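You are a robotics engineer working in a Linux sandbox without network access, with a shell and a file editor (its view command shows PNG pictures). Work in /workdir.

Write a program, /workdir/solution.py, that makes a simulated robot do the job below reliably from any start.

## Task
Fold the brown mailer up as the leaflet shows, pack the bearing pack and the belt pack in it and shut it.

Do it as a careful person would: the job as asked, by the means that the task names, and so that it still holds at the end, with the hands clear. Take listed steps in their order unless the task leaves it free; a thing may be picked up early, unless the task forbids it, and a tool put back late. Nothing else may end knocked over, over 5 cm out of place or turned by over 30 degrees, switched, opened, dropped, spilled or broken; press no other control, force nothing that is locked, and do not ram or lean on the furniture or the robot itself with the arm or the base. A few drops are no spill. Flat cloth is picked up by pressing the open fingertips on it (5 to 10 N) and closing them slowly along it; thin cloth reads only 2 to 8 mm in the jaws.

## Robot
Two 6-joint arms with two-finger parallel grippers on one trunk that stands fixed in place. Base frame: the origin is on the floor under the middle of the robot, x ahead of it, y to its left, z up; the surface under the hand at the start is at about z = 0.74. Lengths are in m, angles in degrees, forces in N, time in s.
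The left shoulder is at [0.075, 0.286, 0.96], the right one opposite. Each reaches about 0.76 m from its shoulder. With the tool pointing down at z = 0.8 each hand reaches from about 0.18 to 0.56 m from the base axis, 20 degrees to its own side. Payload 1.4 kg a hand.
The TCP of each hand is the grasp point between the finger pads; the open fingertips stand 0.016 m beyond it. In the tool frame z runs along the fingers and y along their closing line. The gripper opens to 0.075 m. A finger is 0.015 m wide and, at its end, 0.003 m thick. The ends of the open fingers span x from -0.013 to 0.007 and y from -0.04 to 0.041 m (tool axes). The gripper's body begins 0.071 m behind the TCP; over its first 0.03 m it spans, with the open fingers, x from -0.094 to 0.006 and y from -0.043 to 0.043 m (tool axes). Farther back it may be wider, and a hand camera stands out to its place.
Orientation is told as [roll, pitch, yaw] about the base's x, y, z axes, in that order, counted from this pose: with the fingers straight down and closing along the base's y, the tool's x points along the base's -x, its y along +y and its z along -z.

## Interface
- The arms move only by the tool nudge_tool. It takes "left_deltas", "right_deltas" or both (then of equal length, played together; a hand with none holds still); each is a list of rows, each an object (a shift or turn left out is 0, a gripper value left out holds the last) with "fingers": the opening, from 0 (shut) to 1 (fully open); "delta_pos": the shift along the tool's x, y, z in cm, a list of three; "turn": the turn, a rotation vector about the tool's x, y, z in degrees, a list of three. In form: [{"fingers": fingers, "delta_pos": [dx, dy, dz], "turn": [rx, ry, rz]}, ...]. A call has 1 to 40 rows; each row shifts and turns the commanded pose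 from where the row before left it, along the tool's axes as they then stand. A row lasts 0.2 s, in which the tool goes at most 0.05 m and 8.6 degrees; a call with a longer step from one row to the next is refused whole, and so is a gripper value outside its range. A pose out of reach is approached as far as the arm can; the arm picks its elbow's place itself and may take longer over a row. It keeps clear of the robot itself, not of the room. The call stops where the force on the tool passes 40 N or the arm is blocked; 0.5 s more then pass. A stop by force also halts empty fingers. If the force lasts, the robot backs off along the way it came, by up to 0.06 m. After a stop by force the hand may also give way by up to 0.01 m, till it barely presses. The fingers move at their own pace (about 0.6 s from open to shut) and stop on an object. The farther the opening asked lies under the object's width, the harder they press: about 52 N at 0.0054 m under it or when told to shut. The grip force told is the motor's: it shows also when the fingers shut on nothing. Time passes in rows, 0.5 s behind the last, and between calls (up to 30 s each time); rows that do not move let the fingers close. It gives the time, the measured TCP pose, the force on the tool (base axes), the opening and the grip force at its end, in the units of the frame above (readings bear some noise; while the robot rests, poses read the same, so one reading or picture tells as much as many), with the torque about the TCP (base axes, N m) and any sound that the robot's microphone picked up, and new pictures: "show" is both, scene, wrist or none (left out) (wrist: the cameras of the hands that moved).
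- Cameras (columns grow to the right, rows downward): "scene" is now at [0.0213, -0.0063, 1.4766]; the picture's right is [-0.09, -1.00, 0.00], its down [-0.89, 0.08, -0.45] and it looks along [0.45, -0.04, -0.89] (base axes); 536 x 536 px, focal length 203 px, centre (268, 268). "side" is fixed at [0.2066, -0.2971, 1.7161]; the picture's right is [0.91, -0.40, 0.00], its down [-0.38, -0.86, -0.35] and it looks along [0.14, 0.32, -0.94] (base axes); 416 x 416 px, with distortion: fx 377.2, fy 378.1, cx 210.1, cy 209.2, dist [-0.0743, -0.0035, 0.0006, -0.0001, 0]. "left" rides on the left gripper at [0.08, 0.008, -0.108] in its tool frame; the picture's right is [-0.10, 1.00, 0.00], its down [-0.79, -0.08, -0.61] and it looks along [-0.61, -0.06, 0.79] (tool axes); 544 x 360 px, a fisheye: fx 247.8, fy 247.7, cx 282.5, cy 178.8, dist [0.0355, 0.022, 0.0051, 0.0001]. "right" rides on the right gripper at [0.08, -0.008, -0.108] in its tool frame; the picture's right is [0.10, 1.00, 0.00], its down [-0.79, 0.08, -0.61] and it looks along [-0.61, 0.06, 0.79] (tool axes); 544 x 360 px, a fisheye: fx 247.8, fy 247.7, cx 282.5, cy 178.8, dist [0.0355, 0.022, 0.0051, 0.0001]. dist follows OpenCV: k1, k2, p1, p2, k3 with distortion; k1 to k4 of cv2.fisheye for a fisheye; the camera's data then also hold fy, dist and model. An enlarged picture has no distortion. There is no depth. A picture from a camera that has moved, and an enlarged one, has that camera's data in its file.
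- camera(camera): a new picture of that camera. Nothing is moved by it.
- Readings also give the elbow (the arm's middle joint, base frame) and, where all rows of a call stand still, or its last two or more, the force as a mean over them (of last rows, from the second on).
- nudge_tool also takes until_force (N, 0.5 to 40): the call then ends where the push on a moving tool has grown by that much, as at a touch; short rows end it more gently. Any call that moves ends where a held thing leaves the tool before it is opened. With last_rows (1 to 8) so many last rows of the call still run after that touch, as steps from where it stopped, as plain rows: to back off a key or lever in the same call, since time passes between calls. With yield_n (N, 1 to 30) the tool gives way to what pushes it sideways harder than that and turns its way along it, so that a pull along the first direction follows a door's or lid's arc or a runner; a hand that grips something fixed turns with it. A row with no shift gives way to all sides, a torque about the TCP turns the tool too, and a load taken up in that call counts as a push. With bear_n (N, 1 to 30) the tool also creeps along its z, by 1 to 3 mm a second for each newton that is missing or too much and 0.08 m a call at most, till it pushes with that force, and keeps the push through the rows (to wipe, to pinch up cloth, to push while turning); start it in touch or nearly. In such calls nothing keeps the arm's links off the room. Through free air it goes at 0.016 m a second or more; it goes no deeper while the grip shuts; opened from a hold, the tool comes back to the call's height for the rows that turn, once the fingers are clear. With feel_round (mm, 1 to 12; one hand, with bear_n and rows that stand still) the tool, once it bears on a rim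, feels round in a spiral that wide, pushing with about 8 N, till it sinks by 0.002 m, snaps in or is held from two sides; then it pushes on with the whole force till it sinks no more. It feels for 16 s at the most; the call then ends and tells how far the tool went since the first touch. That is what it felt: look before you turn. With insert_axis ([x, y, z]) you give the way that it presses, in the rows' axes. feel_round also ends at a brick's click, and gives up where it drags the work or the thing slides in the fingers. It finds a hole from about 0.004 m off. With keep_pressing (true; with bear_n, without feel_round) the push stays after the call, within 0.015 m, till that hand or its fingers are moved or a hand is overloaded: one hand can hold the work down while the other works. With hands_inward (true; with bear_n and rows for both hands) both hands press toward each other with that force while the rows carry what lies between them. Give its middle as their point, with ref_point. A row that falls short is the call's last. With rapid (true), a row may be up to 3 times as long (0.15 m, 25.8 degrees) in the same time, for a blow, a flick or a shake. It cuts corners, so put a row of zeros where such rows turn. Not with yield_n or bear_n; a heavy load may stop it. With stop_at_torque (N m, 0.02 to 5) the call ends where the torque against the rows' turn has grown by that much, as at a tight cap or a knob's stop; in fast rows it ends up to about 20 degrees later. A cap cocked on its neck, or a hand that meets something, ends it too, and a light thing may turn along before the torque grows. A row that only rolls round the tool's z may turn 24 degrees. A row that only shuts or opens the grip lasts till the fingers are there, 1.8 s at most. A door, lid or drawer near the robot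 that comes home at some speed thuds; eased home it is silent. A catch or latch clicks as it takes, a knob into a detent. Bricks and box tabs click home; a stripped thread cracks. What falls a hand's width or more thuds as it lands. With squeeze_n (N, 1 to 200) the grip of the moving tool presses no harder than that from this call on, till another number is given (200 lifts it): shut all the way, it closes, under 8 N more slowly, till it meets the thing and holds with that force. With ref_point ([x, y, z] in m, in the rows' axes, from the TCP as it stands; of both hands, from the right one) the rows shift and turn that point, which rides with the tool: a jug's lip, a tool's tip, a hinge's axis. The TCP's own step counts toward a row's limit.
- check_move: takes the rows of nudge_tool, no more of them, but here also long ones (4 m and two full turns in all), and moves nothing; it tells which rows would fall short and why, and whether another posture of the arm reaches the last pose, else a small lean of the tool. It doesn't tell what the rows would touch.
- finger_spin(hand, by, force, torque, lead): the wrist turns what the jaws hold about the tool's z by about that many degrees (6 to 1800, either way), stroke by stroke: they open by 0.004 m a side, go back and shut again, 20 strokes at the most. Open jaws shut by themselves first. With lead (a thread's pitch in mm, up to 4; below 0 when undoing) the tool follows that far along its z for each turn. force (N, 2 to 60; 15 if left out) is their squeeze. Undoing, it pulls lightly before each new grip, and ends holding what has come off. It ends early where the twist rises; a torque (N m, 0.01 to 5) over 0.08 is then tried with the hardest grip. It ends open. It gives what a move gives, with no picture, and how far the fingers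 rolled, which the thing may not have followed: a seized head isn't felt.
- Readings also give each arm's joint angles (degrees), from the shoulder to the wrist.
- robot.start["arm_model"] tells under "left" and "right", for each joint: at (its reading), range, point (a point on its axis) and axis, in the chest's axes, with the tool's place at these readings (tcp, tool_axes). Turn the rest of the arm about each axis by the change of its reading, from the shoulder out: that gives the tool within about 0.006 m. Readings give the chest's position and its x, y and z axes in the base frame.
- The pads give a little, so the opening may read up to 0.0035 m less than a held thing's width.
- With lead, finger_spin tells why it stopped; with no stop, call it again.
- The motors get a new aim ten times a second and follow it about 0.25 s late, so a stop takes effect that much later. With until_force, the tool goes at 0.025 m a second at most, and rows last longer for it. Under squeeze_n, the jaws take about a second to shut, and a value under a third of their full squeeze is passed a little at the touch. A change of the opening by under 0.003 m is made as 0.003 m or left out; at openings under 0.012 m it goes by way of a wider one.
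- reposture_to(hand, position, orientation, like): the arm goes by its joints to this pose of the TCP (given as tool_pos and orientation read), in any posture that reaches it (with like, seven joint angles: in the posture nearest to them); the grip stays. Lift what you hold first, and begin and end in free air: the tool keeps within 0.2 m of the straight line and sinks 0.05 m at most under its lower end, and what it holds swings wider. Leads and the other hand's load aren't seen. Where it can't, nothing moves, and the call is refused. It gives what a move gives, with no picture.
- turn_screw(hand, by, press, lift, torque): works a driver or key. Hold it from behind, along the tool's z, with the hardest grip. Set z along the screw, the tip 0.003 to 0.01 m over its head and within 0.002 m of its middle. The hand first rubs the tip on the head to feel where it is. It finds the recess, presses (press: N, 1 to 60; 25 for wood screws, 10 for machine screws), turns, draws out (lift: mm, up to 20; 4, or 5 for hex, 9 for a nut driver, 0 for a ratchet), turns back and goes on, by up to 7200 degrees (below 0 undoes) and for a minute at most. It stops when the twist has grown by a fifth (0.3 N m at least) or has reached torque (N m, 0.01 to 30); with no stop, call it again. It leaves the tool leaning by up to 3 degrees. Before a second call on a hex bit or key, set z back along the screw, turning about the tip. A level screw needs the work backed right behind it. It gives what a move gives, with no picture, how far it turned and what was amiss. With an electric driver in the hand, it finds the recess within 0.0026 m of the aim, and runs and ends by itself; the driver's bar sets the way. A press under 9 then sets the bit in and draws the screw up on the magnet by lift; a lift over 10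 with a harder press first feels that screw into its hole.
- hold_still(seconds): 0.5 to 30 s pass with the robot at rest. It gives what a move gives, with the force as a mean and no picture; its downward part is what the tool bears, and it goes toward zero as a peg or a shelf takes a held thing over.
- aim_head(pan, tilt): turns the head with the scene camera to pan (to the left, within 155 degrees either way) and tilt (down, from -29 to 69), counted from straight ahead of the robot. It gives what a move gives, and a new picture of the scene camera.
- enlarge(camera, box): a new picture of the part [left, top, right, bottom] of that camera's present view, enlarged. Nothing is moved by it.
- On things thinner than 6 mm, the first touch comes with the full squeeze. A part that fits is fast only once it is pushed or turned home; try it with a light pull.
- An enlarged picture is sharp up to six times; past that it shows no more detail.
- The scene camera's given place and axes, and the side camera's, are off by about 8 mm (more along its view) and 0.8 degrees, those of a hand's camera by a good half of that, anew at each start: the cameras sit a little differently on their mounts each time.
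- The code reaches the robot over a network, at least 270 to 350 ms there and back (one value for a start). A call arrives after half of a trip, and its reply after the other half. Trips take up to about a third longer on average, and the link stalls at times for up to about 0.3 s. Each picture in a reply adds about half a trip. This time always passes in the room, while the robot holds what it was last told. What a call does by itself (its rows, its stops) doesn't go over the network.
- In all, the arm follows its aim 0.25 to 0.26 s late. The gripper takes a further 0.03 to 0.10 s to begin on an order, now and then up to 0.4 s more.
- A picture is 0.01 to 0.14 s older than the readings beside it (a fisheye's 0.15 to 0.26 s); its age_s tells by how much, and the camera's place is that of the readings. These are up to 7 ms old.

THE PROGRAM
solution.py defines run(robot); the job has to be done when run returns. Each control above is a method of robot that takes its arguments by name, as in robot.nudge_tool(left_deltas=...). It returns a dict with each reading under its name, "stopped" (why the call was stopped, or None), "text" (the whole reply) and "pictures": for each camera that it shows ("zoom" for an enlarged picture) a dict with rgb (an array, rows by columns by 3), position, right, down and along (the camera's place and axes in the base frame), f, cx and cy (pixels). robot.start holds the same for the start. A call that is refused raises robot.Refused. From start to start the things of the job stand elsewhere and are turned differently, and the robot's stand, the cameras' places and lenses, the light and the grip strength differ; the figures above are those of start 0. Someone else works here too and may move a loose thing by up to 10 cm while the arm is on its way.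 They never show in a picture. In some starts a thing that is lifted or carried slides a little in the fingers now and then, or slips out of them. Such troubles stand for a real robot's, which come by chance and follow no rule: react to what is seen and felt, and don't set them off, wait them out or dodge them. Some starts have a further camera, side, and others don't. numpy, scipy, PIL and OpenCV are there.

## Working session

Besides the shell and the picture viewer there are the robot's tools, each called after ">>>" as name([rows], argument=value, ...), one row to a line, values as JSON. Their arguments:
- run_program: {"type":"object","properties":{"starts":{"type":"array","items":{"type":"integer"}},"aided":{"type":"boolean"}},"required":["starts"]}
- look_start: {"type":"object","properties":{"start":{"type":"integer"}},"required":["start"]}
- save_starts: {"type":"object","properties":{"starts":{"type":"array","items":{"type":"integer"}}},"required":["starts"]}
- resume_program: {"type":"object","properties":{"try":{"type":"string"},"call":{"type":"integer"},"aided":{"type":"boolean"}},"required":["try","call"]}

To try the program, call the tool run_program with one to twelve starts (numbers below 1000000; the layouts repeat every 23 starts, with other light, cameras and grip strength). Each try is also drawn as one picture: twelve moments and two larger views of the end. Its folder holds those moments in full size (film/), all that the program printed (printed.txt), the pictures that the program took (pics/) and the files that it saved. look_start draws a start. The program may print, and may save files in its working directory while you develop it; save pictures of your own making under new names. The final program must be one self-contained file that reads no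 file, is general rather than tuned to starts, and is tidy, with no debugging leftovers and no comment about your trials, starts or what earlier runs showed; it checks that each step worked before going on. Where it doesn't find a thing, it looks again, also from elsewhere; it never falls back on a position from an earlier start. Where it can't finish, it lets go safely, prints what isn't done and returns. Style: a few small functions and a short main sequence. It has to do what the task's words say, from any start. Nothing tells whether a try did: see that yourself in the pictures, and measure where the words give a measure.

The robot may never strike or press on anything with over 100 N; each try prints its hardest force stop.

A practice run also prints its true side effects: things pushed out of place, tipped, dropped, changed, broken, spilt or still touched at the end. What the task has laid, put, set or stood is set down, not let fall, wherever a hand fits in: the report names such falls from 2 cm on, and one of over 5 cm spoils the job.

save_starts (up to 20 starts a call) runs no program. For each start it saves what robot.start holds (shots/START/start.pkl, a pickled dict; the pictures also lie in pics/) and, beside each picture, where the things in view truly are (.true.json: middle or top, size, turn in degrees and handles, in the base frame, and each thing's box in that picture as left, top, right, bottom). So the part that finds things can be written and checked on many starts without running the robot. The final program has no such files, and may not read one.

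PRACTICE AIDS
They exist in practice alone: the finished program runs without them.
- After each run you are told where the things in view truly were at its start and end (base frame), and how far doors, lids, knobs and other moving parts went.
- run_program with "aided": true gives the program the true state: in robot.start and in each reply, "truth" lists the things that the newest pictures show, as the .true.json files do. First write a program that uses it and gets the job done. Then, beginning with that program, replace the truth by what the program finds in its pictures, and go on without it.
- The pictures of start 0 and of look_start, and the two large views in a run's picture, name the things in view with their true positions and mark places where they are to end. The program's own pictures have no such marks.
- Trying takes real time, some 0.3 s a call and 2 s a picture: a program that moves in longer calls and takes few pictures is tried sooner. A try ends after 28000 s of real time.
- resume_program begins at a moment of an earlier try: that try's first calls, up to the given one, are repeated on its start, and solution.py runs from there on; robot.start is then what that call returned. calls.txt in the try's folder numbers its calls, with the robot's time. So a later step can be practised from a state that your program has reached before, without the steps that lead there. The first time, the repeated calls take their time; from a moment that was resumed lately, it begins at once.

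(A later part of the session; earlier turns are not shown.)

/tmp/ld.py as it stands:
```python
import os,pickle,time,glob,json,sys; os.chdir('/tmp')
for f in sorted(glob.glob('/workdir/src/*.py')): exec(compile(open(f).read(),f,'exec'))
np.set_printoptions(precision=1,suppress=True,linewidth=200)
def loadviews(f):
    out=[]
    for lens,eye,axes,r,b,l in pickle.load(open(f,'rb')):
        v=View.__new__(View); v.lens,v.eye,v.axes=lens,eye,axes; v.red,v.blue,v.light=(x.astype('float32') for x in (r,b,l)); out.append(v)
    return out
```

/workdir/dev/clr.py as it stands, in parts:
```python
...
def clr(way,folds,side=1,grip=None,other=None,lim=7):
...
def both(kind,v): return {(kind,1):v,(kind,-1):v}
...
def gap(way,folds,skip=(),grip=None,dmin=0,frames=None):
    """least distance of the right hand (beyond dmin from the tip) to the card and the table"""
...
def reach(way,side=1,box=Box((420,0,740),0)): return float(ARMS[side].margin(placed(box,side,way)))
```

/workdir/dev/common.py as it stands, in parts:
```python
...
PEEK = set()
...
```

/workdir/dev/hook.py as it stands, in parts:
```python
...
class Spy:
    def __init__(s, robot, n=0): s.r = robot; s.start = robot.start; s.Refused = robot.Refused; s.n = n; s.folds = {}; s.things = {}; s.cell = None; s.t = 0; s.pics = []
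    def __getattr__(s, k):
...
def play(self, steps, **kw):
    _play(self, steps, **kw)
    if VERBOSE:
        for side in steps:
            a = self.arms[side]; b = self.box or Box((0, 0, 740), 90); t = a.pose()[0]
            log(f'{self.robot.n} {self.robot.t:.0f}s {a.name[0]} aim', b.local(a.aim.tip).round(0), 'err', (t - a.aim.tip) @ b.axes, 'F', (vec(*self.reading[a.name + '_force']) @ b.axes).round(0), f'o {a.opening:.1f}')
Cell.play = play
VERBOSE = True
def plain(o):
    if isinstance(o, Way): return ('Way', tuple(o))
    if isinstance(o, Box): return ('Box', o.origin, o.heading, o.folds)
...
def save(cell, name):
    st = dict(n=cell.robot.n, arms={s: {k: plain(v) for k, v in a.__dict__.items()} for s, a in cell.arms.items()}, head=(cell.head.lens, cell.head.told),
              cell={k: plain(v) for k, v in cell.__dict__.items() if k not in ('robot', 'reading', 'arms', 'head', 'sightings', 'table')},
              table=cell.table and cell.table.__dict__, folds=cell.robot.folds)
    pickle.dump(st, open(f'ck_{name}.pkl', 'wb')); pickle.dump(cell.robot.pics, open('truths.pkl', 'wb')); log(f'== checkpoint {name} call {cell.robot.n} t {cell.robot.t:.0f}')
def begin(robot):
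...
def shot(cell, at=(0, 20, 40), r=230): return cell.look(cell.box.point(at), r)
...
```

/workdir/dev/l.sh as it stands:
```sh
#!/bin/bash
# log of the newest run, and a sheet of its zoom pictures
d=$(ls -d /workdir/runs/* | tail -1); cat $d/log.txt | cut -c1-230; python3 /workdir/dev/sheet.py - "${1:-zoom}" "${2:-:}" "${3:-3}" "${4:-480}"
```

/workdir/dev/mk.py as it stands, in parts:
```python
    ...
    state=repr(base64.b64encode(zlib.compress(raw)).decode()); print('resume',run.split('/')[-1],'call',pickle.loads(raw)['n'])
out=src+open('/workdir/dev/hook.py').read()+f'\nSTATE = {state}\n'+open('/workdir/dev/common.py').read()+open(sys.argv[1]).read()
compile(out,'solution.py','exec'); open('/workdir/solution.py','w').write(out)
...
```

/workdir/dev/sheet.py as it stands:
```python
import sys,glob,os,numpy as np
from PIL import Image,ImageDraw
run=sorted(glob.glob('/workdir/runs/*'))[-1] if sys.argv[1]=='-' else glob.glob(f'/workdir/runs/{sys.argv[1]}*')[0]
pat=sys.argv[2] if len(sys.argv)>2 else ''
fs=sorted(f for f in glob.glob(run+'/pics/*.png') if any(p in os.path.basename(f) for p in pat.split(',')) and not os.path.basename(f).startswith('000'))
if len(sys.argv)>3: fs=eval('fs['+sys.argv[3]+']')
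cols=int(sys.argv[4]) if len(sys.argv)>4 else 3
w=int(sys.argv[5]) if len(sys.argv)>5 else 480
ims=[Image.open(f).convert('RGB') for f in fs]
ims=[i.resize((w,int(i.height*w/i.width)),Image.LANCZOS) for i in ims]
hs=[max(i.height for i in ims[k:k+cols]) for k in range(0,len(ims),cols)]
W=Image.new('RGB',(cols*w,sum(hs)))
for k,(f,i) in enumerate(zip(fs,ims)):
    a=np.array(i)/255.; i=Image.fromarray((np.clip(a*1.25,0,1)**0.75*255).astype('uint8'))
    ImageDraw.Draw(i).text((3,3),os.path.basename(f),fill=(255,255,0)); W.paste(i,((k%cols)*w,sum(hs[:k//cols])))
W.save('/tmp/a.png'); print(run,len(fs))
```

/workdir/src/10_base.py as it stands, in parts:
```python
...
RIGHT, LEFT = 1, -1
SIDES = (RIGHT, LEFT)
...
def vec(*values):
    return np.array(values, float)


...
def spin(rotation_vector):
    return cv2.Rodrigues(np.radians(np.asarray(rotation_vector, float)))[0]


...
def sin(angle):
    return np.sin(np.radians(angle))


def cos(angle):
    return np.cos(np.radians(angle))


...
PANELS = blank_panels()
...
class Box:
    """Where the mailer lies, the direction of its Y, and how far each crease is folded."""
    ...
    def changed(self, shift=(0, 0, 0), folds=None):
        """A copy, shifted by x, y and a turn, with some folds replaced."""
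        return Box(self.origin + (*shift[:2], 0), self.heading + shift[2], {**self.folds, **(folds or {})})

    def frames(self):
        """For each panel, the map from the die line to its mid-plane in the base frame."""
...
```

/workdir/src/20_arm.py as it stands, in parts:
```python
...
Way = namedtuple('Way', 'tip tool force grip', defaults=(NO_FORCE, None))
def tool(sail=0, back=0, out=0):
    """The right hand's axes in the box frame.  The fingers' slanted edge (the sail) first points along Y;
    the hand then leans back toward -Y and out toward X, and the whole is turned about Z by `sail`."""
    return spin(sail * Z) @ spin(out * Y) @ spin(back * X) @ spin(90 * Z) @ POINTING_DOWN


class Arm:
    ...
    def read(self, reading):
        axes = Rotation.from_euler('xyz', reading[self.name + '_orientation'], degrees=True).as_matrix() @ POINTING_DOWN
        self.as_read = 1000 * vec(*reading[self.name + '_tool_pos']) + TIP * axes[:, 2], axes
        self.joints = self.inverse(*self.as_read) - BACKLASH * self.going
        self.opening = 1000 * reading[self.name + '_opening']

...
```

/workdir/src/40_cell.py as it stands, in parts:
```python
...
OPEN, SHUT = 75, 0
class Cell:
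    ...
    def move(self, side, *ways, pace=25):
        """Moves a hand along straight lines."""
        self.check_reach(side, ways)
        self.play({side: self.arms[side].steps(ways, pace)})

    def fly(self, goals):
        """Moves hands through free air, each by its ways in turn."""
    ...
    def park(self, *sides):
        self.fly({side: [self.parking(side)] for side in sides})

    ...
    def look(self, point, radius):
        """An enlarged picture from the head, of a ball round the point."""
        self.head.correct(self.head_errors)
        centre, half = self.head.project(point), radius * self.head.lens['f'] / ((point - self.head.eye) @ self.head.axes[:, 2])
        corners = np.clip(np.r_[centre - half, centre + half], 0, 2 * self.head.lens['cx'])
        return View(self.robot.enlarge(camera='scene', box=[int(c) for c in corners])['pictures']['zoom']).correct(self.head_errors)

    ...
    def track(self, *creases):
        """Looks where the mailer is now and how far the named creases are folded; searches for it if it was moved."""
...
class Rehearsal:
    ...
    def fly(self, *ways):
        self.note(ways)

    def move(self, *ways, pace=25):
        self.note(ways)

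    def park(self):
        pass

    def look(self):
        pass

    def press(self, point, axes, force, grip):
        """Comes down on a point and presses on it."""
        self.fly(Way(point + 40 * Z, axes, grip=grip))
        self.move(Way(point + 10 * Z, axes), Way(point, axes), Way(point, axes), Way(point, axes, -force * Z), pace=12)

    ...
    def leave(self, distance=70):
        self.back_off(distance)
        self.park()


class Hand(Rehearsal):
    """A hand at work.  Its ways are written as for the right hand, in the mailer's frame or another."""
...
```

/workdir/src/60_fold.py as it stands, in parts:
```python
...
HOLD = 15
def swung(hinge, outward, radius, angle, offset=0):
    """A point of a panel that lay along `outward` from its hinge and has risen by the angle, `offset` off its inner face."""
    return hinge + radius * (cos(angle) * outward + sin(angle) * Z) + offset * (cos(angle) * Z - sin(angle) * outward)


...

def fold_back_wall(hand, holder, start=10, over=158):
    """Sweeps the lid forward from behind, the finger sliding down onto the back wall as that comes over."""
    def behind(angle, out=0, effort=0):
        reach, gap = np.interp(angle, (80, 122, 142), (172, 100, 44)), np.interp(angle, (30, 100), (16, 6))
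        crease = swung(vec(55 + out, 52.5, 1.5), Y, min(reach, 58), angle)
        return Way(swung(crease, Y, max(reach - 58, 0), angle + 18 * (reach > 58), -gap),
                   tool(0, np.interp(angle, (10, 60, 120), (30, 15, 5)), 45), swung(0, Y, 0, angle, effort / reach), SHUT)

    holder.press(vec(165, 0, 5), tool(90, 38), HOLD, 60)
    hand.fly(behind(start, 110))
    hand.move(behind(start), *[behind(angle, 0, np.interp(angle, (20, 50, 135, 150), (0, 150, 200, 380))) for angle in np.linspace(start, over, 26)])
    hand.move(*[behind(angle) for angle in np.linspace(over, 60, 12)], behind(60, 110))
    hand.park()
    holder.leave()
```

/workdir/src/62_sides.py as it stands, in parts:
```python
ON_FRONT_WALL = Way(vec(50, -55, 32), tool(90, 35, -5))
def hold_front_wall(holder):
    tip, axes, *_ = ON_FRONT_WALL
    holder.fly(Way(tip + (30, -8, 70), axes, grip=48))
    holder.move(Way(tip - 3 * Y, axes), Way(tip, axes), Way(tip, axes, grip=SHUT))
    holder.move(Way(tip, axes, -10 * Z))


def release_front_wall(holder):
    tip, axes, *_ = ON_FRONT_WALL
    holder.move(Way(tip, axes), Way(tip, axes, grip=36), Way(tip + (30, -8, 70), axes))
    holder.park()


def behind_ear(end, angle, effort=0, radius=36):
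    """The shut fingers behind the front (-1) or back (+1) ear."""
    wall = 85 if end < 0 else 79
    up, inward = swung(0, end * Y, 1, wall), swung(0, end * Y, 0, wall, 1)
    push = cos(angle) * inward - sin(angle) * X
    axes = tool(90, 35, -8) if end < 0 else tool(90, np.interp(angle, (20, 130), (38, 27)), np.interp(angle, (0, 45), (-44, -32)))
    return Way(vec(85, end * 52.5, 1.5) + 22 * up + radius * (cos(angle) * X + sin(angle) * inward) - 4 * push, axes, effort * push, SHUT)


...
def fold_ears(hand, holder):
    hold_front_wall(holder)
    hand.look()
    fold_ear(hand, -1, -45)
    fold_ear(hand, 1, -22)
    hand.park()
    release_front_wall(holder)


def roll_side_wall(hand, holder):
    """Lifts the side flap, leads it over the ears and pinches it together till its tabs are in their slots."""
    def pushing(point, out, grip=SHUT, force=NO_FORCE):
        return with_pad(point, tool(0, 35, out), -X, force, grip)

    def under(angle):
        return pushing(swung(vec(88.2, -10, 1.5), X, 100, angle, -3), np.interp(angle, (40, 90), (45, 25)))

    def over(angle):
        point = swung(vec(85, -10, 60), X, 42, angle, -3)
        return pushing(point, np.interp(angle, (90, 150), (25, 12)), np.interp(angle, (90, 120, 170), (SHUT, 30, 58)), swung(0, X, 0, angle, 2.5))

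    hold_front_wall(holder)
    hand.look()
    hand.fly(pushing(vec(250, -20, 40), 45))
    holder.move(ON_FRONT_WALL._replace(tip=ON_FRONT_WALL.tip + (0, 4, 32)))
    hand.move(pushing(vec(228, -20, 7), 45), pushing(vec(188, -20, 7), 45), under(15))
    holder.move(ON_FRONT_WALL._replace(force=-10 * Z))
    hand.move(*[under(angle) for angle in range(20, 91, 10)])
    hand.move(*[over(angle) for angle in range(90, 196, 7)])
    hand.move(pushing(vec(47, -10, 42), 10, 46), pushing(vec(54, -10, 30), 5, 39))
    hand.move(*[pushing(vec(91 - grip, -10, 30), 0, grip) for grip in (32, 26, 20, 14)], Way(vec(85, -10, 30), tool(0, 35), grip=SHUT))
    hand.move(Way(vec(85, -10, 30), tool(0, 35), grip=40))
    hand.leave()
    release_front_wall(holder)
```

>>> resume_program(try="044_start0", call=178, aided=true)

```text
start 0: the program ran to its end; ended at 521 s after 29 calls; force stops 0; side effects: none; picture: runs/045_start0/film.png
truly, at the start (base frame, m): brown mailer middle [0.391, -0.078, 0.741], turned -73.0 degrees; bearing pack middle [0.341, 0.198, 0.748], turned -30.0 degrees; brown mailer inside top [0.395, -0.077, 0.743], turned -73.0 degrees; belt pack middle [0.318, -0.303, 0.748], turned -83.0 degrees; brown mailer right front ear middle [0.347, -0.205, 0.741], turned to -0.0 degrees (shut 90.0, open 0.0); brown mailer left front ear middle [0.283, 0.001, 0.741], turned to -0.0 degrees (shut 90.0, open 0.0); brown mailer left inner wall middle [0.337, 0.095, 0.741], turned to 0.0 degrees (shut 90.0, open 0.0); brown mailer left wall top middle [0.347, 0.065, 0.741], turned to 0.0 degrees (shut 90.0, open 0.0); brown mailer right outer wall middle [0.426, -0.19, 0.741], turned to -0.0 degrees (shut 90.0, open 0.0); brown mailer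 right wall top middle [0.436, -0.221, 0.741], turned to 0.0 degrees (shut 90.0, open 0.0); brown mailer left outer wall middle [0.356, 0.034, 0.741], turned to -0.0 degrees (shut 90.0, open 0.0); brown mailer front wall middle [0.314, -0.102, 0.741], turned to 0.0 degrees (shut 90.0, open 0.0); brown mailer right inner wall middle [0.445, -0.252, 0.741], turned to 0.0 degrees (shut 90.0, open 0.0); brown mailer left back ear middle [0.436, 0.049, 0.741], turned to 0.0 degrees (shut 90.0, open 0.0); brown mailer right back ear middle [0.5, -0.157, 0.741], turned to 0.0 degrees (shut 90.0, open 0.0); brown mailer back wall middle [0.469, -0.054, 0.741], turned to -0.0 degrees (shut 90.0, open 0.0)
truly, at the end (base frame, m): brown mailer middle [0.432, 0.013, 0.741], turned -73.0 degrees; bearing pack middle [0.301, 0.347, 0.748], turned 11.0 degrees; brown mailer inside top [0.435, 0.014, 0.743], turned -73.0 degrees; belt pack middle [0.671, -0.308, 0.748], turned -1.0 degrees; brown mailer left wall top middle [0.394, 0.136, 0.787], turned to 33.9 degrees (shut 90.0, open 0.0); brown mailer left inner wall middle [0.4, 0.115, 0.808], turned to 61.5 degrees (shut 90.0, open 0.0); silicone sock middle [0.323, 0.498, 0.75], turned -90.0 degrees; brown mailer left outer wall middle [0.4, 0.116, 0.763], turned to 46.7 degrees (shut 90.0, open 0.0); brown mailer left front ear middle [0.374, 0.084, 0.772], turned to 88.9 degrees (shut 90.0, open 0.0); brown mailer left lid wing middle [0.482, 0.131, 0.846], turned to -0.0 degrees (shut 90.0, open 0.0); brown mailer left back ear middle [0.446, 0.112, 0.776], turned to 75.2 degrees (shut 90.0, open 0.0); brown mailer right front ear middle [0.425, -0.083, 0.772], turned to 77.6 degrees (shut 90.0, open 0.0); brown mailer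 right inner wall middle [0.484, -0.161, 0.742], turned to 0.5 degrees (shut 90.0, open 0.0); brown mailer right wall top middle [0.475, -0.131, 0.742], turned to -0.6 degrees (shut 90.0, open 0.0); brown mailer right outer wall middle [0.466, -0.1, 0.742], turned to 0.3 degrees (shut 90.0, open 0.0); brown mailer front wall middle [0.377, -0.004, 0.77], turned to 81.1 degrees (shut 90.0, open 0.0)
truly, parts that move: brown mailer right front ear turns from 90 (shut) to 0 (open) degrees: -0 at the start, -23.2 to 163.8 on the way, 77.6 at the end; brown mailer left front ear turns from 90 (shut) to 0 (open) degrees: -0 at the start, -23.2 to 163.8 on the way, 88.9 at the end; brown mailer left inner wall turns from 90 (shut) to 0 (open) degrees: 0 at the start, 0 to 117.6 on the way, 61.5 at the end; brown mailer left wall top turns from 90 (shut) to 0 (open) degrees: 0 at the start, -0.1 to 63.1 on the way, 33.9 at the end; brown mailer right outer wall turns from 90 (shut) to 0 (open) degrees: -0 at the start, -0 to 0.4 on the way, 0.3 at the end; brown mailer right wall top turns from 90 (shut) to 0 (open) degrees: 0 at the start, -0.6 to 0 on the way, -0.6 at the end; brown mailer left outer wall turns from 90 (shut) to 0 (open) degrees: -0 at the start, -0 to 89.9 on the way, 46.7 at the end; brown mailer front wall turns from 90 (shut) to 0 (open) degrees: 0 at the start, 0 to 87 on the way, 81.1 at the end
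```

```bash
cd /workdir; dev/l.sh zoom 3: 3 440
```

```text
  [179] TRUE [0.432, 0.027, 0.741] 19.0 tilt 0 frontEL=80 backEL=75 frontER=78 front=81
  [181] TRUE [0.432, 0.027, 0.741] 19.0 tilt 0 frontEL=80 backEL=75 frontER=78 front=81
182 473s r aim [ 80. -63. 102.] err [ 1.9 -2.4 -5.1] F [ 0. -8. -0.] o 48.4
183 476s r aim [ 50. -55.  32.] err [ 2.1 -1.9 -0.8] F [ 2. -4.  1.] o 2.4
184 478s r aim [ 50. -55.  32.] err [ 4.  -3.6 -3.8] F [ 2. -5. 13.] o 2.4
  [185] TRUE [0.43, 0.026, 0.742] 19.0 tilt 0 frontER=78 front=86 backER=-5 back=65 frontEL=80 lid=15 backEL=75
  seen [430.9  20.5 740.3] 18.5 lid=17 back=64 front=81 frontER=78 frontEL=80 backER=-5 backEL=75
186 482s l aim [-250.  -20.   40.] err [-0.2  1.7  0.6] F [1. 1. 5.] o 0.0
187 484s r aim [ 50. -47.  64.] err [3.1 2.9 1.5] F [-1.  1. -4.] o 2.4
  [188] TRUE [0.436, 0.028, 0.759] 19.0 tilt 19 frontER=78 front=66 backER=-5 back=65 frontEL=80
189 488s l aim [-186.  -10.   24.] err [-7.  -1.4 -7.2] F [-1. -3. -6.] o 0.0
  [190] TRUE [0.441, 0.018, 0.759] 17.0 tilt 16 frontER=78 innerL=4 front=70 rimL=4 outerL=6 frontEL=80 backER=-5 backEL=75 back=65
191 490s r aim [ 50. -51.  32.] err [15.4 -6.9 -3. ] F [ 2.  2. 18.] o 2.4
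  [192] TRUE [0.432, 0.012, 0.742] 17.0 tilt 0 frontER=78 innerL=7 front=87 rimL=7 outerL=8 frontEL=80 backER=-5 back=66 backEL=75
193 495s l aim [-91. -10. 102.] err [-3.5  0.2 -4.8] F [-6. -3.  0.] o 0.0
  [194] TRUE [0.432, 0.012, 0.742] 16.0 tilt 0 innerL=5 frontER=78 rimL=6 front=87 outerL=78 frontEL=88 backEL=84 backER=-5 back=66
195 500s l aim [-72. -10.  46.] err [ 4.9 -0.2 -1.9] F [2. 1. 5.] o 56.8
  [196] TRUE [0.432, 0.012, 0.741] 17.0 tilt 0 rimL=63 innerL=55 frontEL=89 outerL=86 frontER=78 front=87 backEL=88 back=66 backER=-5
197 502s l aim [-73. -10.  28.] err [12.4  3.6  6.2] F [-5. -3.  4.] o 39.2
  [198] TRUE [0.432, 0.012, 0.741] 17.0 tilt 0 innerL=78 rimL=58 frontEL=89 outerL=88 frontER=78 backEL=88 front=87 back=66 backER=-5
199 505s l aim [-85. -10.  30.] err [13.6  4.5  2.3] F [8. 2. 0.] o 14.4
  [200] TRUE [0.432, 0.012, 0.742] 17.0 tilt 0 innerL=117 outerL=90 frontEL=90 rimL=50 frontER=78 backEL=89 front=87 back=66 backER=-5
201 507s l aim [-85. -10.  30.] err [17.1  7.   5.6] F [ 7.  1. -1.] o 39.6
  [202] TRUE [0.432, 0.012, 0.741] 17.0 tilt 0 innerL=100 rimL=42 outerL=88 frontEL=89 frontER=78 backEL=89 front=87 back=67 backER=-5
203 510s l aim [-85. -50.  87.] err [ 0.4  0.5 -5.3] F [-2.  1. -4.] o 39.6
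204 513s l aim [-330. -106.  190.] err [ 0.9  5.1 -0.7] F [3. 3. 2.] o 39.6
205 516s r aim [ 80. -59. 102.] err [-0.6 -2.4 -3.2] F [-1. -1. -4.] o 36.0
206 520s r aim [ 239. -297.  190.] err [0.6 0.8 0.5] F [0. 4. 2.] o 36.0
  [207] TRUE [0.432, 0.013, 0.741] 17.0 tilt 0 rimL=34 innerL=62 outerL=47 frontEL=89 backEL=75 frontER=78 front=81
== checkpoint sideL call 207 t 520
/workdir/runs/045_start0 10
```

View /tmp/a.png

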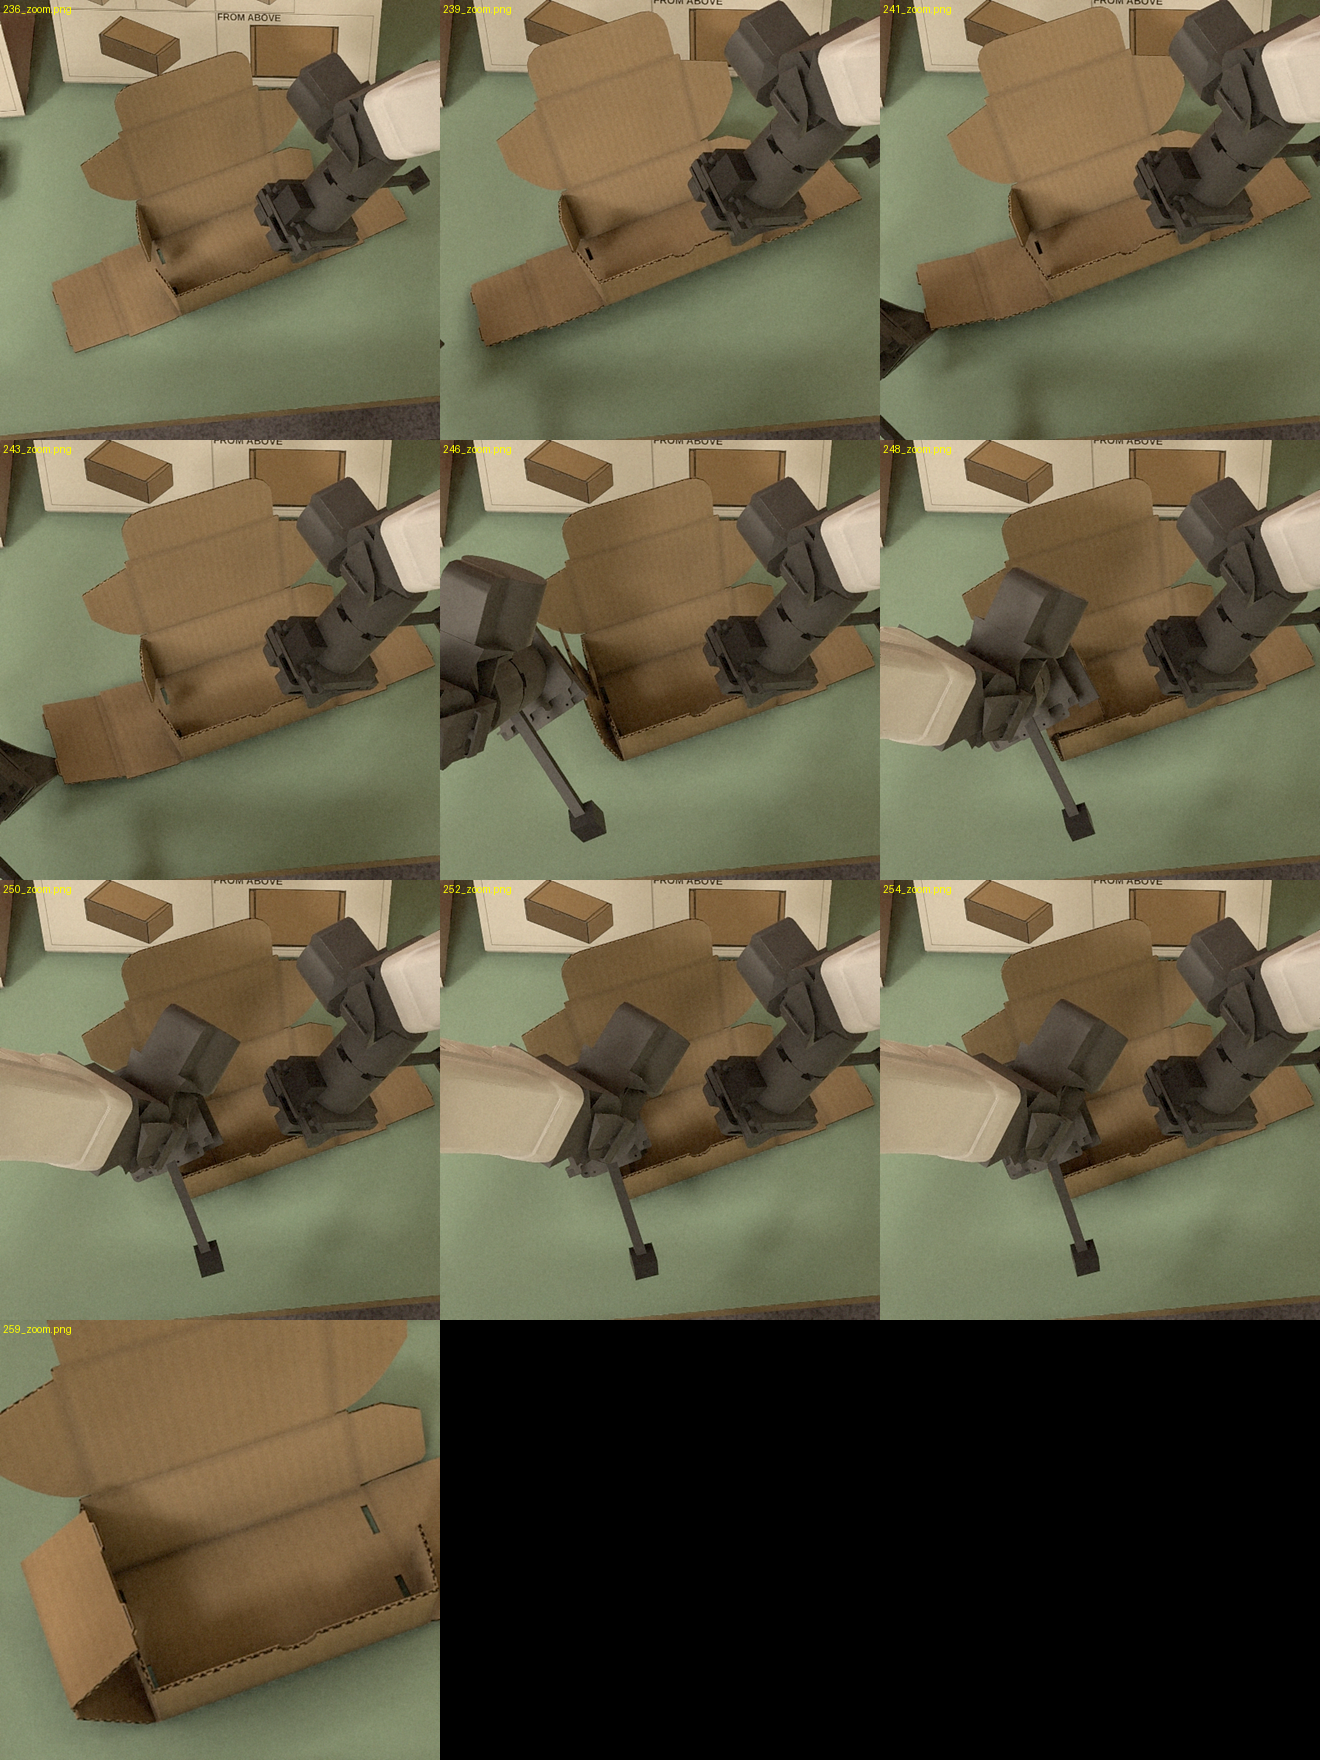

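```bash
cd /workdir
cat > /tmp/c2.py <<'EOF'
exec(open('/workdir/dev/clr.py').read())
import itertools
F={'front':85,'back':78,'lid':18,**both('front ear',-20),**both('back ear',-5)}
def ear(end,wall,angle,axes,r=38,h=18,gap=5):
    fr=Box((0,0,0),90,{'front':wall,'back':wall,('front ear',1):angle,('back ear',1):angle}).frames()[('front ear' if end<0 else 'back ear',1)]
    return Way(fr[1]+fr[0]@vec(85+r,end*(52.5+h),-gap),axes,grip=0)
for end,name,wall in ((1,'back ear',78),(-1,'front ear',85)):
  G=dict(F)
  if end<0: G['back ear',1]=88
  for a in ((-35,0,45,70,90,110,130,150) if end>0 else (45,70,90,110,150)):
    G[name,1]=max(a,-5); fr=Box((0,0,0),90,G).frames(); out=[]
    for s,b,o in itertools.product((0,30,60,90),(0,10,20,30,38),(-45,-30,-15,0,15,30,45)):
        w=ear(end,wall,a,tool(s,b,o)); r=reach(w)
        if r<15: continue
        g,n=gap(w,G,skip=[(name,1)],dmin=14,frames=fr); own=gap(w,G,skip=[k for k in PANELS if k!=(name,1)],dmin=10,frames=fr)[0]
        out.append((min(g,25),own,s,b,o,n))
    out.sort(reverse=True); print(name,a,w.tip)
    for s in (0,30,60,90): print('    ',s,[f'{b},{o}:{g:.0f}/{r:.0f}' for g,r,s_,b,o,n in out if s_==s and g>7][:6])
EOF
python3 /tmp/c2.py | grep -v '\[\]' | tr -d "'"
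```

```text
back ear -35 [113.3  81.6  13.7]
     0 [0,45:20/10, 0,30:16/9, 0,15:13/9, 30,45:9/-1, 10,45:8/4]
     30 [20,45:18/10, 30,45:13/6]
     60 [38,30:11/11]
back ear 0 [123.   61.1  18.1]
     0 [20,45:21/-1, 10,45:19/-1, 0,45:18/-1, 30,45:18/-1, 38,45:9/-1]
     30 [20,45:22/-1, 30,45:18/-1, 38,45:9/-0]
     60 [38,45:9/0]
     90 [38,-45:8/-1]
back ear 45 [115.4  33.4  24. ]
     0 [30,45:24/-1, 20,45:20/0, 38,30:18/-1, 10,45:15/2, 38,45:14/-1, 0,45:11/3]
     30 [30,45:15/4, 38,45:14/3, 20,45:8/6]
     60 [38,45:12/9, 30,-30:7/-1, 38,-30:7/-1]
     90 [38,-30:22/-1, 30,-30:19/-1, 20,-30:18/-1, 10,-30:17/-1, 38,-45:13/-1, 0,-30:10/-0]
back ear 70 [102.7  23.   26.2]
     0 [30,45:22/4, 38,45:17/3, 38,30:11/2, 20,45:9/5]
     30 [38,45:13/8, 38,-15:7/-1]
     60 [38,-15:10/-1, 30,-30:9/-0, 20,-30:9/-1]
     90 [38,-30:25/-1, 30,-30:24/-1, 20,-30:20/0, 10,-30:18/-1, 0,-30:16/-1, 38,-45:9/-1]
back ear 90 [90.  19.1 27. ]
     0 [38,45:17/7, 30,45:15/8]
     30 [38,-15:11/-1]
     60 [30,-30:13/-1, 20,-30:13/-0, 38,-15:9/-1, 38,-30:8/-1]
     90 [38,-30:21/-1, 0,-30:19/-1, 30,-30:19/-1, 10,-30:17/0, 20,-30:17/-1]
back ear 110 [76.7 19.6 26.9]
     0 [38,45:14/10]
     30 [38,-15:10/-1]
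     60 [20,-30:12/-1, 30,-30:12/-1, 38,-30:9/-1]
     90 [0,-30:18/0, 10,-30:18/-1, 38,-30:14/2, 30,-30:13/0, 20,-30:13/-1]
back ear 130 [64.4 24.6 25.8]
     60 [30,-30:9/-1, 20,-30:7/-1]
     90 [0,-30:15/-1, 10,-30:13/0, 20,-30:11/2, 38,-30:9/6, 30,-30:9/4]
back ear 150 [54.6 33.4 24. ]
     90 [0,-30:10/3, 10,-30:9/4, 38,-30:8/10, 30,-30:8/8, 20,-30:7/6]
front ear 45 [115.4 -30.8  21.5]
     0 [20,45:25/4, 10,45:25/2, 30,30:25/1, 20,30:25/0, 30,15:25/-0, 38,15:25/-1]
     30 [30,0:25/-1, 38,0:25/-1, 38,15:25/-1, 30,15:23/-1, 30,30:23/-1, 30,45:21/1]
     60 [38,0:25/-1, 38,-15:22/-1, 30,0:19/-1, 30,-15:18/-1, 38,15:16/-1, 20,-15:15/-1]
     90 [38,-15:25/-1, 30,0:25/-1, 38,0:25/-1, 20,0:24/-1, 38,-30:22/3, 30,-15:20/-1]
front ear 70 [102.7 -20.2  22.4]
     0 [20,45:25/8, 30,30:25/6, 30,45:22/10, 38,30:21/7, 30,15:20/1, 38,15:17/2]
     30 [38,15:24/-0, 38,30:21/3, 38,0:20/-1, 30,0:19/-1, 38,45:13/7, 20,-15:12/-1]
     60 [38,0:18/-1, 38,-15:17/-1, 30,-15:16/-1, 20,-15:16/-1, 10,-15:14/-1, 30,0:8/-1]
     90 [38,-15:24/-1, 30,-15:20/-1, 0,0:17/-1, 10,0:16/-1, 38,0:16/-1, 20,-15:16/-1]
front ear 90 [ 90.  -16.2  22.7]
     0 [30,45:22/8, 30,30:21/6, 20,45:17/9, 38,30:15/6, 30,15:14/4, 38,45:13/6]
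     30 [38,15:19/2, 30,0:13/-1, 38,30:13/6, 38,45:13/10, 38,0:13/-1, 20,-15:10/-1]
     60 [20,-15:14/-1, 38,0:13/-1, 30,-15:13/-1, 38,-15:12/-1, 10,-15:10/-1, 0,-30:8/-1]
     90 [38,-15:21/-1, 30,-15:18/-1, 20,-15:17/-1, 10,-15:15/-1, 0,-15:14/-1, 0,0:13/-1]
front ear 110 [ 76.7 -16.8  22.7]
     0 [30,45:16/4, 30,30:11/3, 38,45:11/3, 20,45:10/5, 30,0:10/-1, 30,15:9/-1]
     30 [38,15:13/4, 30,0:11/-1, 20,-15:10/-1, 38,30:9/8, 38,45:8/8, 10,-30:8/-1]
     60 [38,0:13/-1, 20,-15:11/-1, 10,-15:10/-1, 30,-15:8/-1, 0,-30:8/-1]
     90 [38,-15:16/-1, 20,-15:15/-1, 30,-15:15/-1, 10,-15:15/-1, 0,-15:14/-1, 0,0:14/-1]
front ear 150 [ 54.6 -30.8  21.5]
     0 [10,45:9/0, 10,30:8/-0, 10,0:8/-1, 10,-15:8/-1, 10,15:8/-1]
     60 [20,0:9/-0, 0,-15:8/-1]
     90 [20,0:15/-1, 10,0:15/-1, 30,0:15/-1, 0,0:14/-1, 38,0:14/-1]
```

```bash
cd /workdir; cat > /tmp/c2.py <<'EOF'
exec(open('/workdir/dev/clr.py').read())
import itertools
F={'front':85,'back':78,'lid':18,**both('front ear',-20),**both('back ear',-5)}
def ear(end,wall,angle,axes,r=38,h=20,gap=5):
    fr=Box((0,0,0),90,{'front':wall,'back':wall,('front ear',1):angle,('back ear',1):angle}).frames()[('front ear' if end<0 else 'back ear',1)]
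    return Way(fr[1]+fr[0]@vec(85+r,end*(52.5+h),-gap),axes,grip=0)
name='back ear'; G=dict(F)
for a in (40,60,80,100,130,150):
    G[name,1]=a; fr=Box((0,0,0),90,G).frames(); print('ear',a)
    for b,o in ((25,42),(30,35),(30,42),(35,35),(35,42)):
        print('  ',b,o,[ '%.0f%s'%((lambda g:(g[0],g[1][0]))(gap(ear(1,78,a,tool(0,b,o)@spin(-roll*Z)),G,skip=[(name,1)],dmin=14,frames=fr))) for roll in (0,15,30,45,60,75,90,105)])
EOF
python3 /tmp/c2.py | tr -d "'"
```

```text
ear 40
   25 42 [19w, 14w, 3w, -1w, -1w, 5w, 14w, 20w]
   30 35 [12w, 8w, -1w, -1w, -1w, 10w, 15w, 23f]
   30 42 [22w, 19w, 4w, -0w, -0w, 6t, 11t, 22t]
   35 35 [18w, 10w, -1w, 0w, 3w, 15t, 21f, 14f]
   35 42 [23t, 10t, 2t, -1t, -1t, 0t, 7t, 17f]
ear 60
   25 42 [14w, 10w, -1w, -1w, -1w, 13w, 16w, 26w]
   30 35 [14w, 1w, -1w, -1w, 4w, 14w, 23w, 21f]
   30 42 [20w, 13w, 1w, 2w, 5w, 8t, 13t, 22f]
   35 35 [20w, 4w, 3w, 2w, 12w, 16f, 16f, 13f]
   35 42 [25t, 12t, 4t, 1t, 1t, 2t, 9t, 14f]
ear 80
   25 42 [10w, -1w, -1w, -1w, 2w, 10w, 19t, 24f]
   30 35 [6w, -1w, -1w, -1w, 9w, 17w, 18f, 17f]
   30 42 [17w, 3w, -1w, -1w, 9t, 9t, 15t, 17f]
   35 35 [11w, 2w, 2w, 6w, 14t, 13f, 11f, 11f]
   35 42 [22w, 7w, 5t, 2t, 2t, 4t, 10f, 10f]
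ear 100
   25 42 [1w, -1w, -1w, -1w, 2w, 8w, 17f, 17f]
   30 35 [-1w, -1w, -1w, -1w, 8w, 15l, 12f, 11f]
   30 42 [5w, -1w, -1w, -1w, 10t, 10t, 11f, 10f]
   35 35 [1w, 1w, -1w, 7w, 15t, 14f, 7f, 6f]
   35 42 [11w, 4w, 4w, 2t, 3t, 4t, 6f, 3f]
ear 130
   25 42 [-1w, -1w, -1w, -1w, -1w, -1w, 10f, 8f]
   30 35 [-1w, -1w, -1w, -1l, -1w, 3t, 8f, 3f]
   30 42 [-1w, -1w, -1w, -1w, -0w, 8w, 4f, -0f]
   35 35 [-1w, -1w, -1w, 1w, 7w, 10f, 5f, 1f]
   35 42 [-1w, -1w, -1w, 1t, 1t, 3t, 1f, -1f]
ear 150
   25 42 [-1w, -1w, -1w, -1w, -1l, -1w, 4t, 9f]
   30 35 [-1w, -1l, -1l, -1l, -1l, -1l, 2f, 2f]
   30 42 [-1w, -1w, -1w, -1w, -1l, -1l, 2f, 1f]
   35 35 [-1w, -1l, -1w, -1w, -1w, 4t, 1f, -1f]
   35 42 [-1w, -1w, -1w, -1w, -0t, 1t, 1f, -1f]
```

```bash
cd /workdir; python3 - <<'EOF'
s=open('src/60_fold.py').read()
a=s.index('def fold_back_wall')
s=s[:a]+'''def behind_lid(angle, out=0, effort=0):
    """The shut fingers behind the lid, sliding down onto the back wall as that comes over."""
    reach, gap = np.interp(angle, (80, 122, 142), (172, 100, 44)), np.interp(angle, (30, 100), (16, 6))
    crease = swung(vec(55 + out, 52.5, 1.5), Y, min(reach, 58), angle)
    return Way(swung(crease, Y, max(reach - 58, 0), angle + 18 * (reach > 58), -gap),
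               tool(0, np.interp(angle, (10, 60, 120), (30, 15, 5)), 45), swung(0, Y, 0, angle, effort / reach), SHUT)


def fold_back_wall(hand, holder, start=10, over=158):
    holder.press(vec(165, 0, 5), tool(90, 38), HOLD, 60)
    hand.fly(behind_lid(start, 110))
    hand.move(behind_lid(start), *[behind_lid(angle, 0, np.interp(angle, (20, 50, 135, 150), (0, 150, 200, 380)))
                                   for angle in np.linspace(start, over, 26)])
    hand.move(*[behind_lid(angle) for angle in np.linspace(over, 60, 12)], behind_lid(60, 110))
    hand.park()
    holder.leave()


'''
open('src/60_fold.py','w').write(s)
s=open('src/40_cell.py').read()
s=s.replace('''    def look(self):
        pass''','''    def look(self, *kinds):
        pass''')
s=s.replace('''    def look(self):
        """Sets the frame anew where the mailer is seen now."""
        self.cell.track()''','''    def look(self, *kinds):
        """Sets the frame anew where the mailer is seen now.  The named creases on this hand's side may have changed."""
        self.cell.track(*[kind if kind in PANELS else (kind, self.side) for kind in kinds])''')
open('src/40_cell.py','w').write(s)
s=open('src/62_sides.py').read()
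a,b=s.index('def behind_ear'),s.index('def roll_side_wall')
s=s[:a]+'''def push_ear(hand, end, start, over, axes_at):
    """Sweeps the shut fingers round the hinge of the front (-1) or the back (+1) ear."""
    def behind(angle, out=0):
        wall = 85 if end < 0 else 78
        up, inward = swung(0, end * Y, 1, wall), swung(0, end * Y, 0, wall, 1)
        along, push = cos(angle) * X + sin(angle) * inward, cos(angle) * inward - sin(angle) * X
        return Way(vec(85 + out, end * 52.5, 1.5 + out / 3) + 22 * up + 36 * along - 4 * push, axes_at(angle), grip=SHUT)

    rest = 0.6 * over - 25
    hand.fly(behind(start, 75))
    hand.move(behind(start, 30), *[behind(angle) for angle in np.linspace(start, over, 18)])
    hand.move(*[behind(angle) for angle in np.linspace(over, rest, 7)], behind(rest, 75))


def fold_ears(hand, holder):
    hold_front_wall(holder)
    hand.look('back')
    push_ear(hand, 1, -40, 100, lambda angle: tool(0, np.interp(angle, (-20, 80), (0, 32)), 45))
    push_ear(hand, 1, 25, 155, lambda angle: tool(90, np.interp(angle, (60, 130), (36, 27)), -32))
    push_ear(hand, -1, -50, 155, lambda angle: tool(90, 35, np.interp(angle, (100, 140), (-15, -3))))
    hand.park()
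    release_front_wall(holder)


'''+s[b:]
s=s.replace('''    hand.look()
    hand.fly(pushing(vec(250, -20, 40), 45))''','''    hand.look('back')
    hand.fly(behind_lid(55, 110))
    hand.move(*[behind_lid(angle) for angle in (55, 70, 80, 90, 96, 85, 70, 60)], behind_lid(60, 110))
    hand.fly(pushing(vec(245, -20, 40), 45))''')
s=s.replace("    holder.move(ON_FRONT_WALL._replace(force=-10 * Z))\n","    holder.move(ON_FRONT_WALL, ON_FRONT_WALL, ON_FRONT_WALL._replace(force=-10 * Z), pace=12)\n    hand.look('outer')\n")
open('src/62_sides.py','w').write(s)
s=open('dev/hook.py').read()
s=s.replace("""f'o {a.opening:.1f}')""","""f'o {a.opening:.1f}', f'g {self.reading[a.name + "_grasp_force"]:.0f}' * (a.opening > 1 and self.reading[a.name + "_grasp_force"] > 3))""")
s=s.replace("VERBOSE = True\n","VERBOSE = True\ndef cheat(cell): cell.box = cell.box.changed(folds=cell.robot.folds)\n")
open('dev/hook.py','w').write(s)
EOF
sed -i 's/def __init__(s, robot, n=0): s.r = robot;/def __init__(s, robot, n=0): s.r = robot;/' dev/hook.py
cat > dev/x.py <<'EOF'
def run(robot):
    cell = begin(robot); PEEK.update(['push_ear']); cheat(cell)
    for side in SIDES:
        fold_ears(Hand(cell, side), Hand(cell, -side))
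        shot(cell); cheat(cell); cell.track(); save(cell, f'ears{side}')
    PEEK.update(['roll_side_wall'])
    roll_side_wall(Hand(cell, RIGHT), Hand(cell, LEFT))
    shot(cell, r=130); save(cell, 'sideR')
EOF
python3 dev/mk.py dev/x.py 043 j4
```

```text
resume 043_start0 call 138
UNREACHABLE right [185.  83.  43.] [  7.  88.  13.  93.  45. -16.] line [1340, 1097, 1089, 680, 569]
UNREACHABLE right [140.  83.  28.] [ 11.  89.  13.  87.  45. -10.] line [1340, 1097, 1090, 1332, 683, 562]
UNREACHABLE right [110.  83.  18.] [14. 90. 13. 83. 44. -6.] line [1340, 1097, 1090, 1332, 683, 562]
UNREACHABLE right [114.  79.  18.] [14. 90. 13. 84. 44. -6.] line [1340, 1097, 1090, 1332, 683, 562]
dry run: worst margin [np.float64(-6.0), ('right', array([185.,  83.,  43.]))]
```

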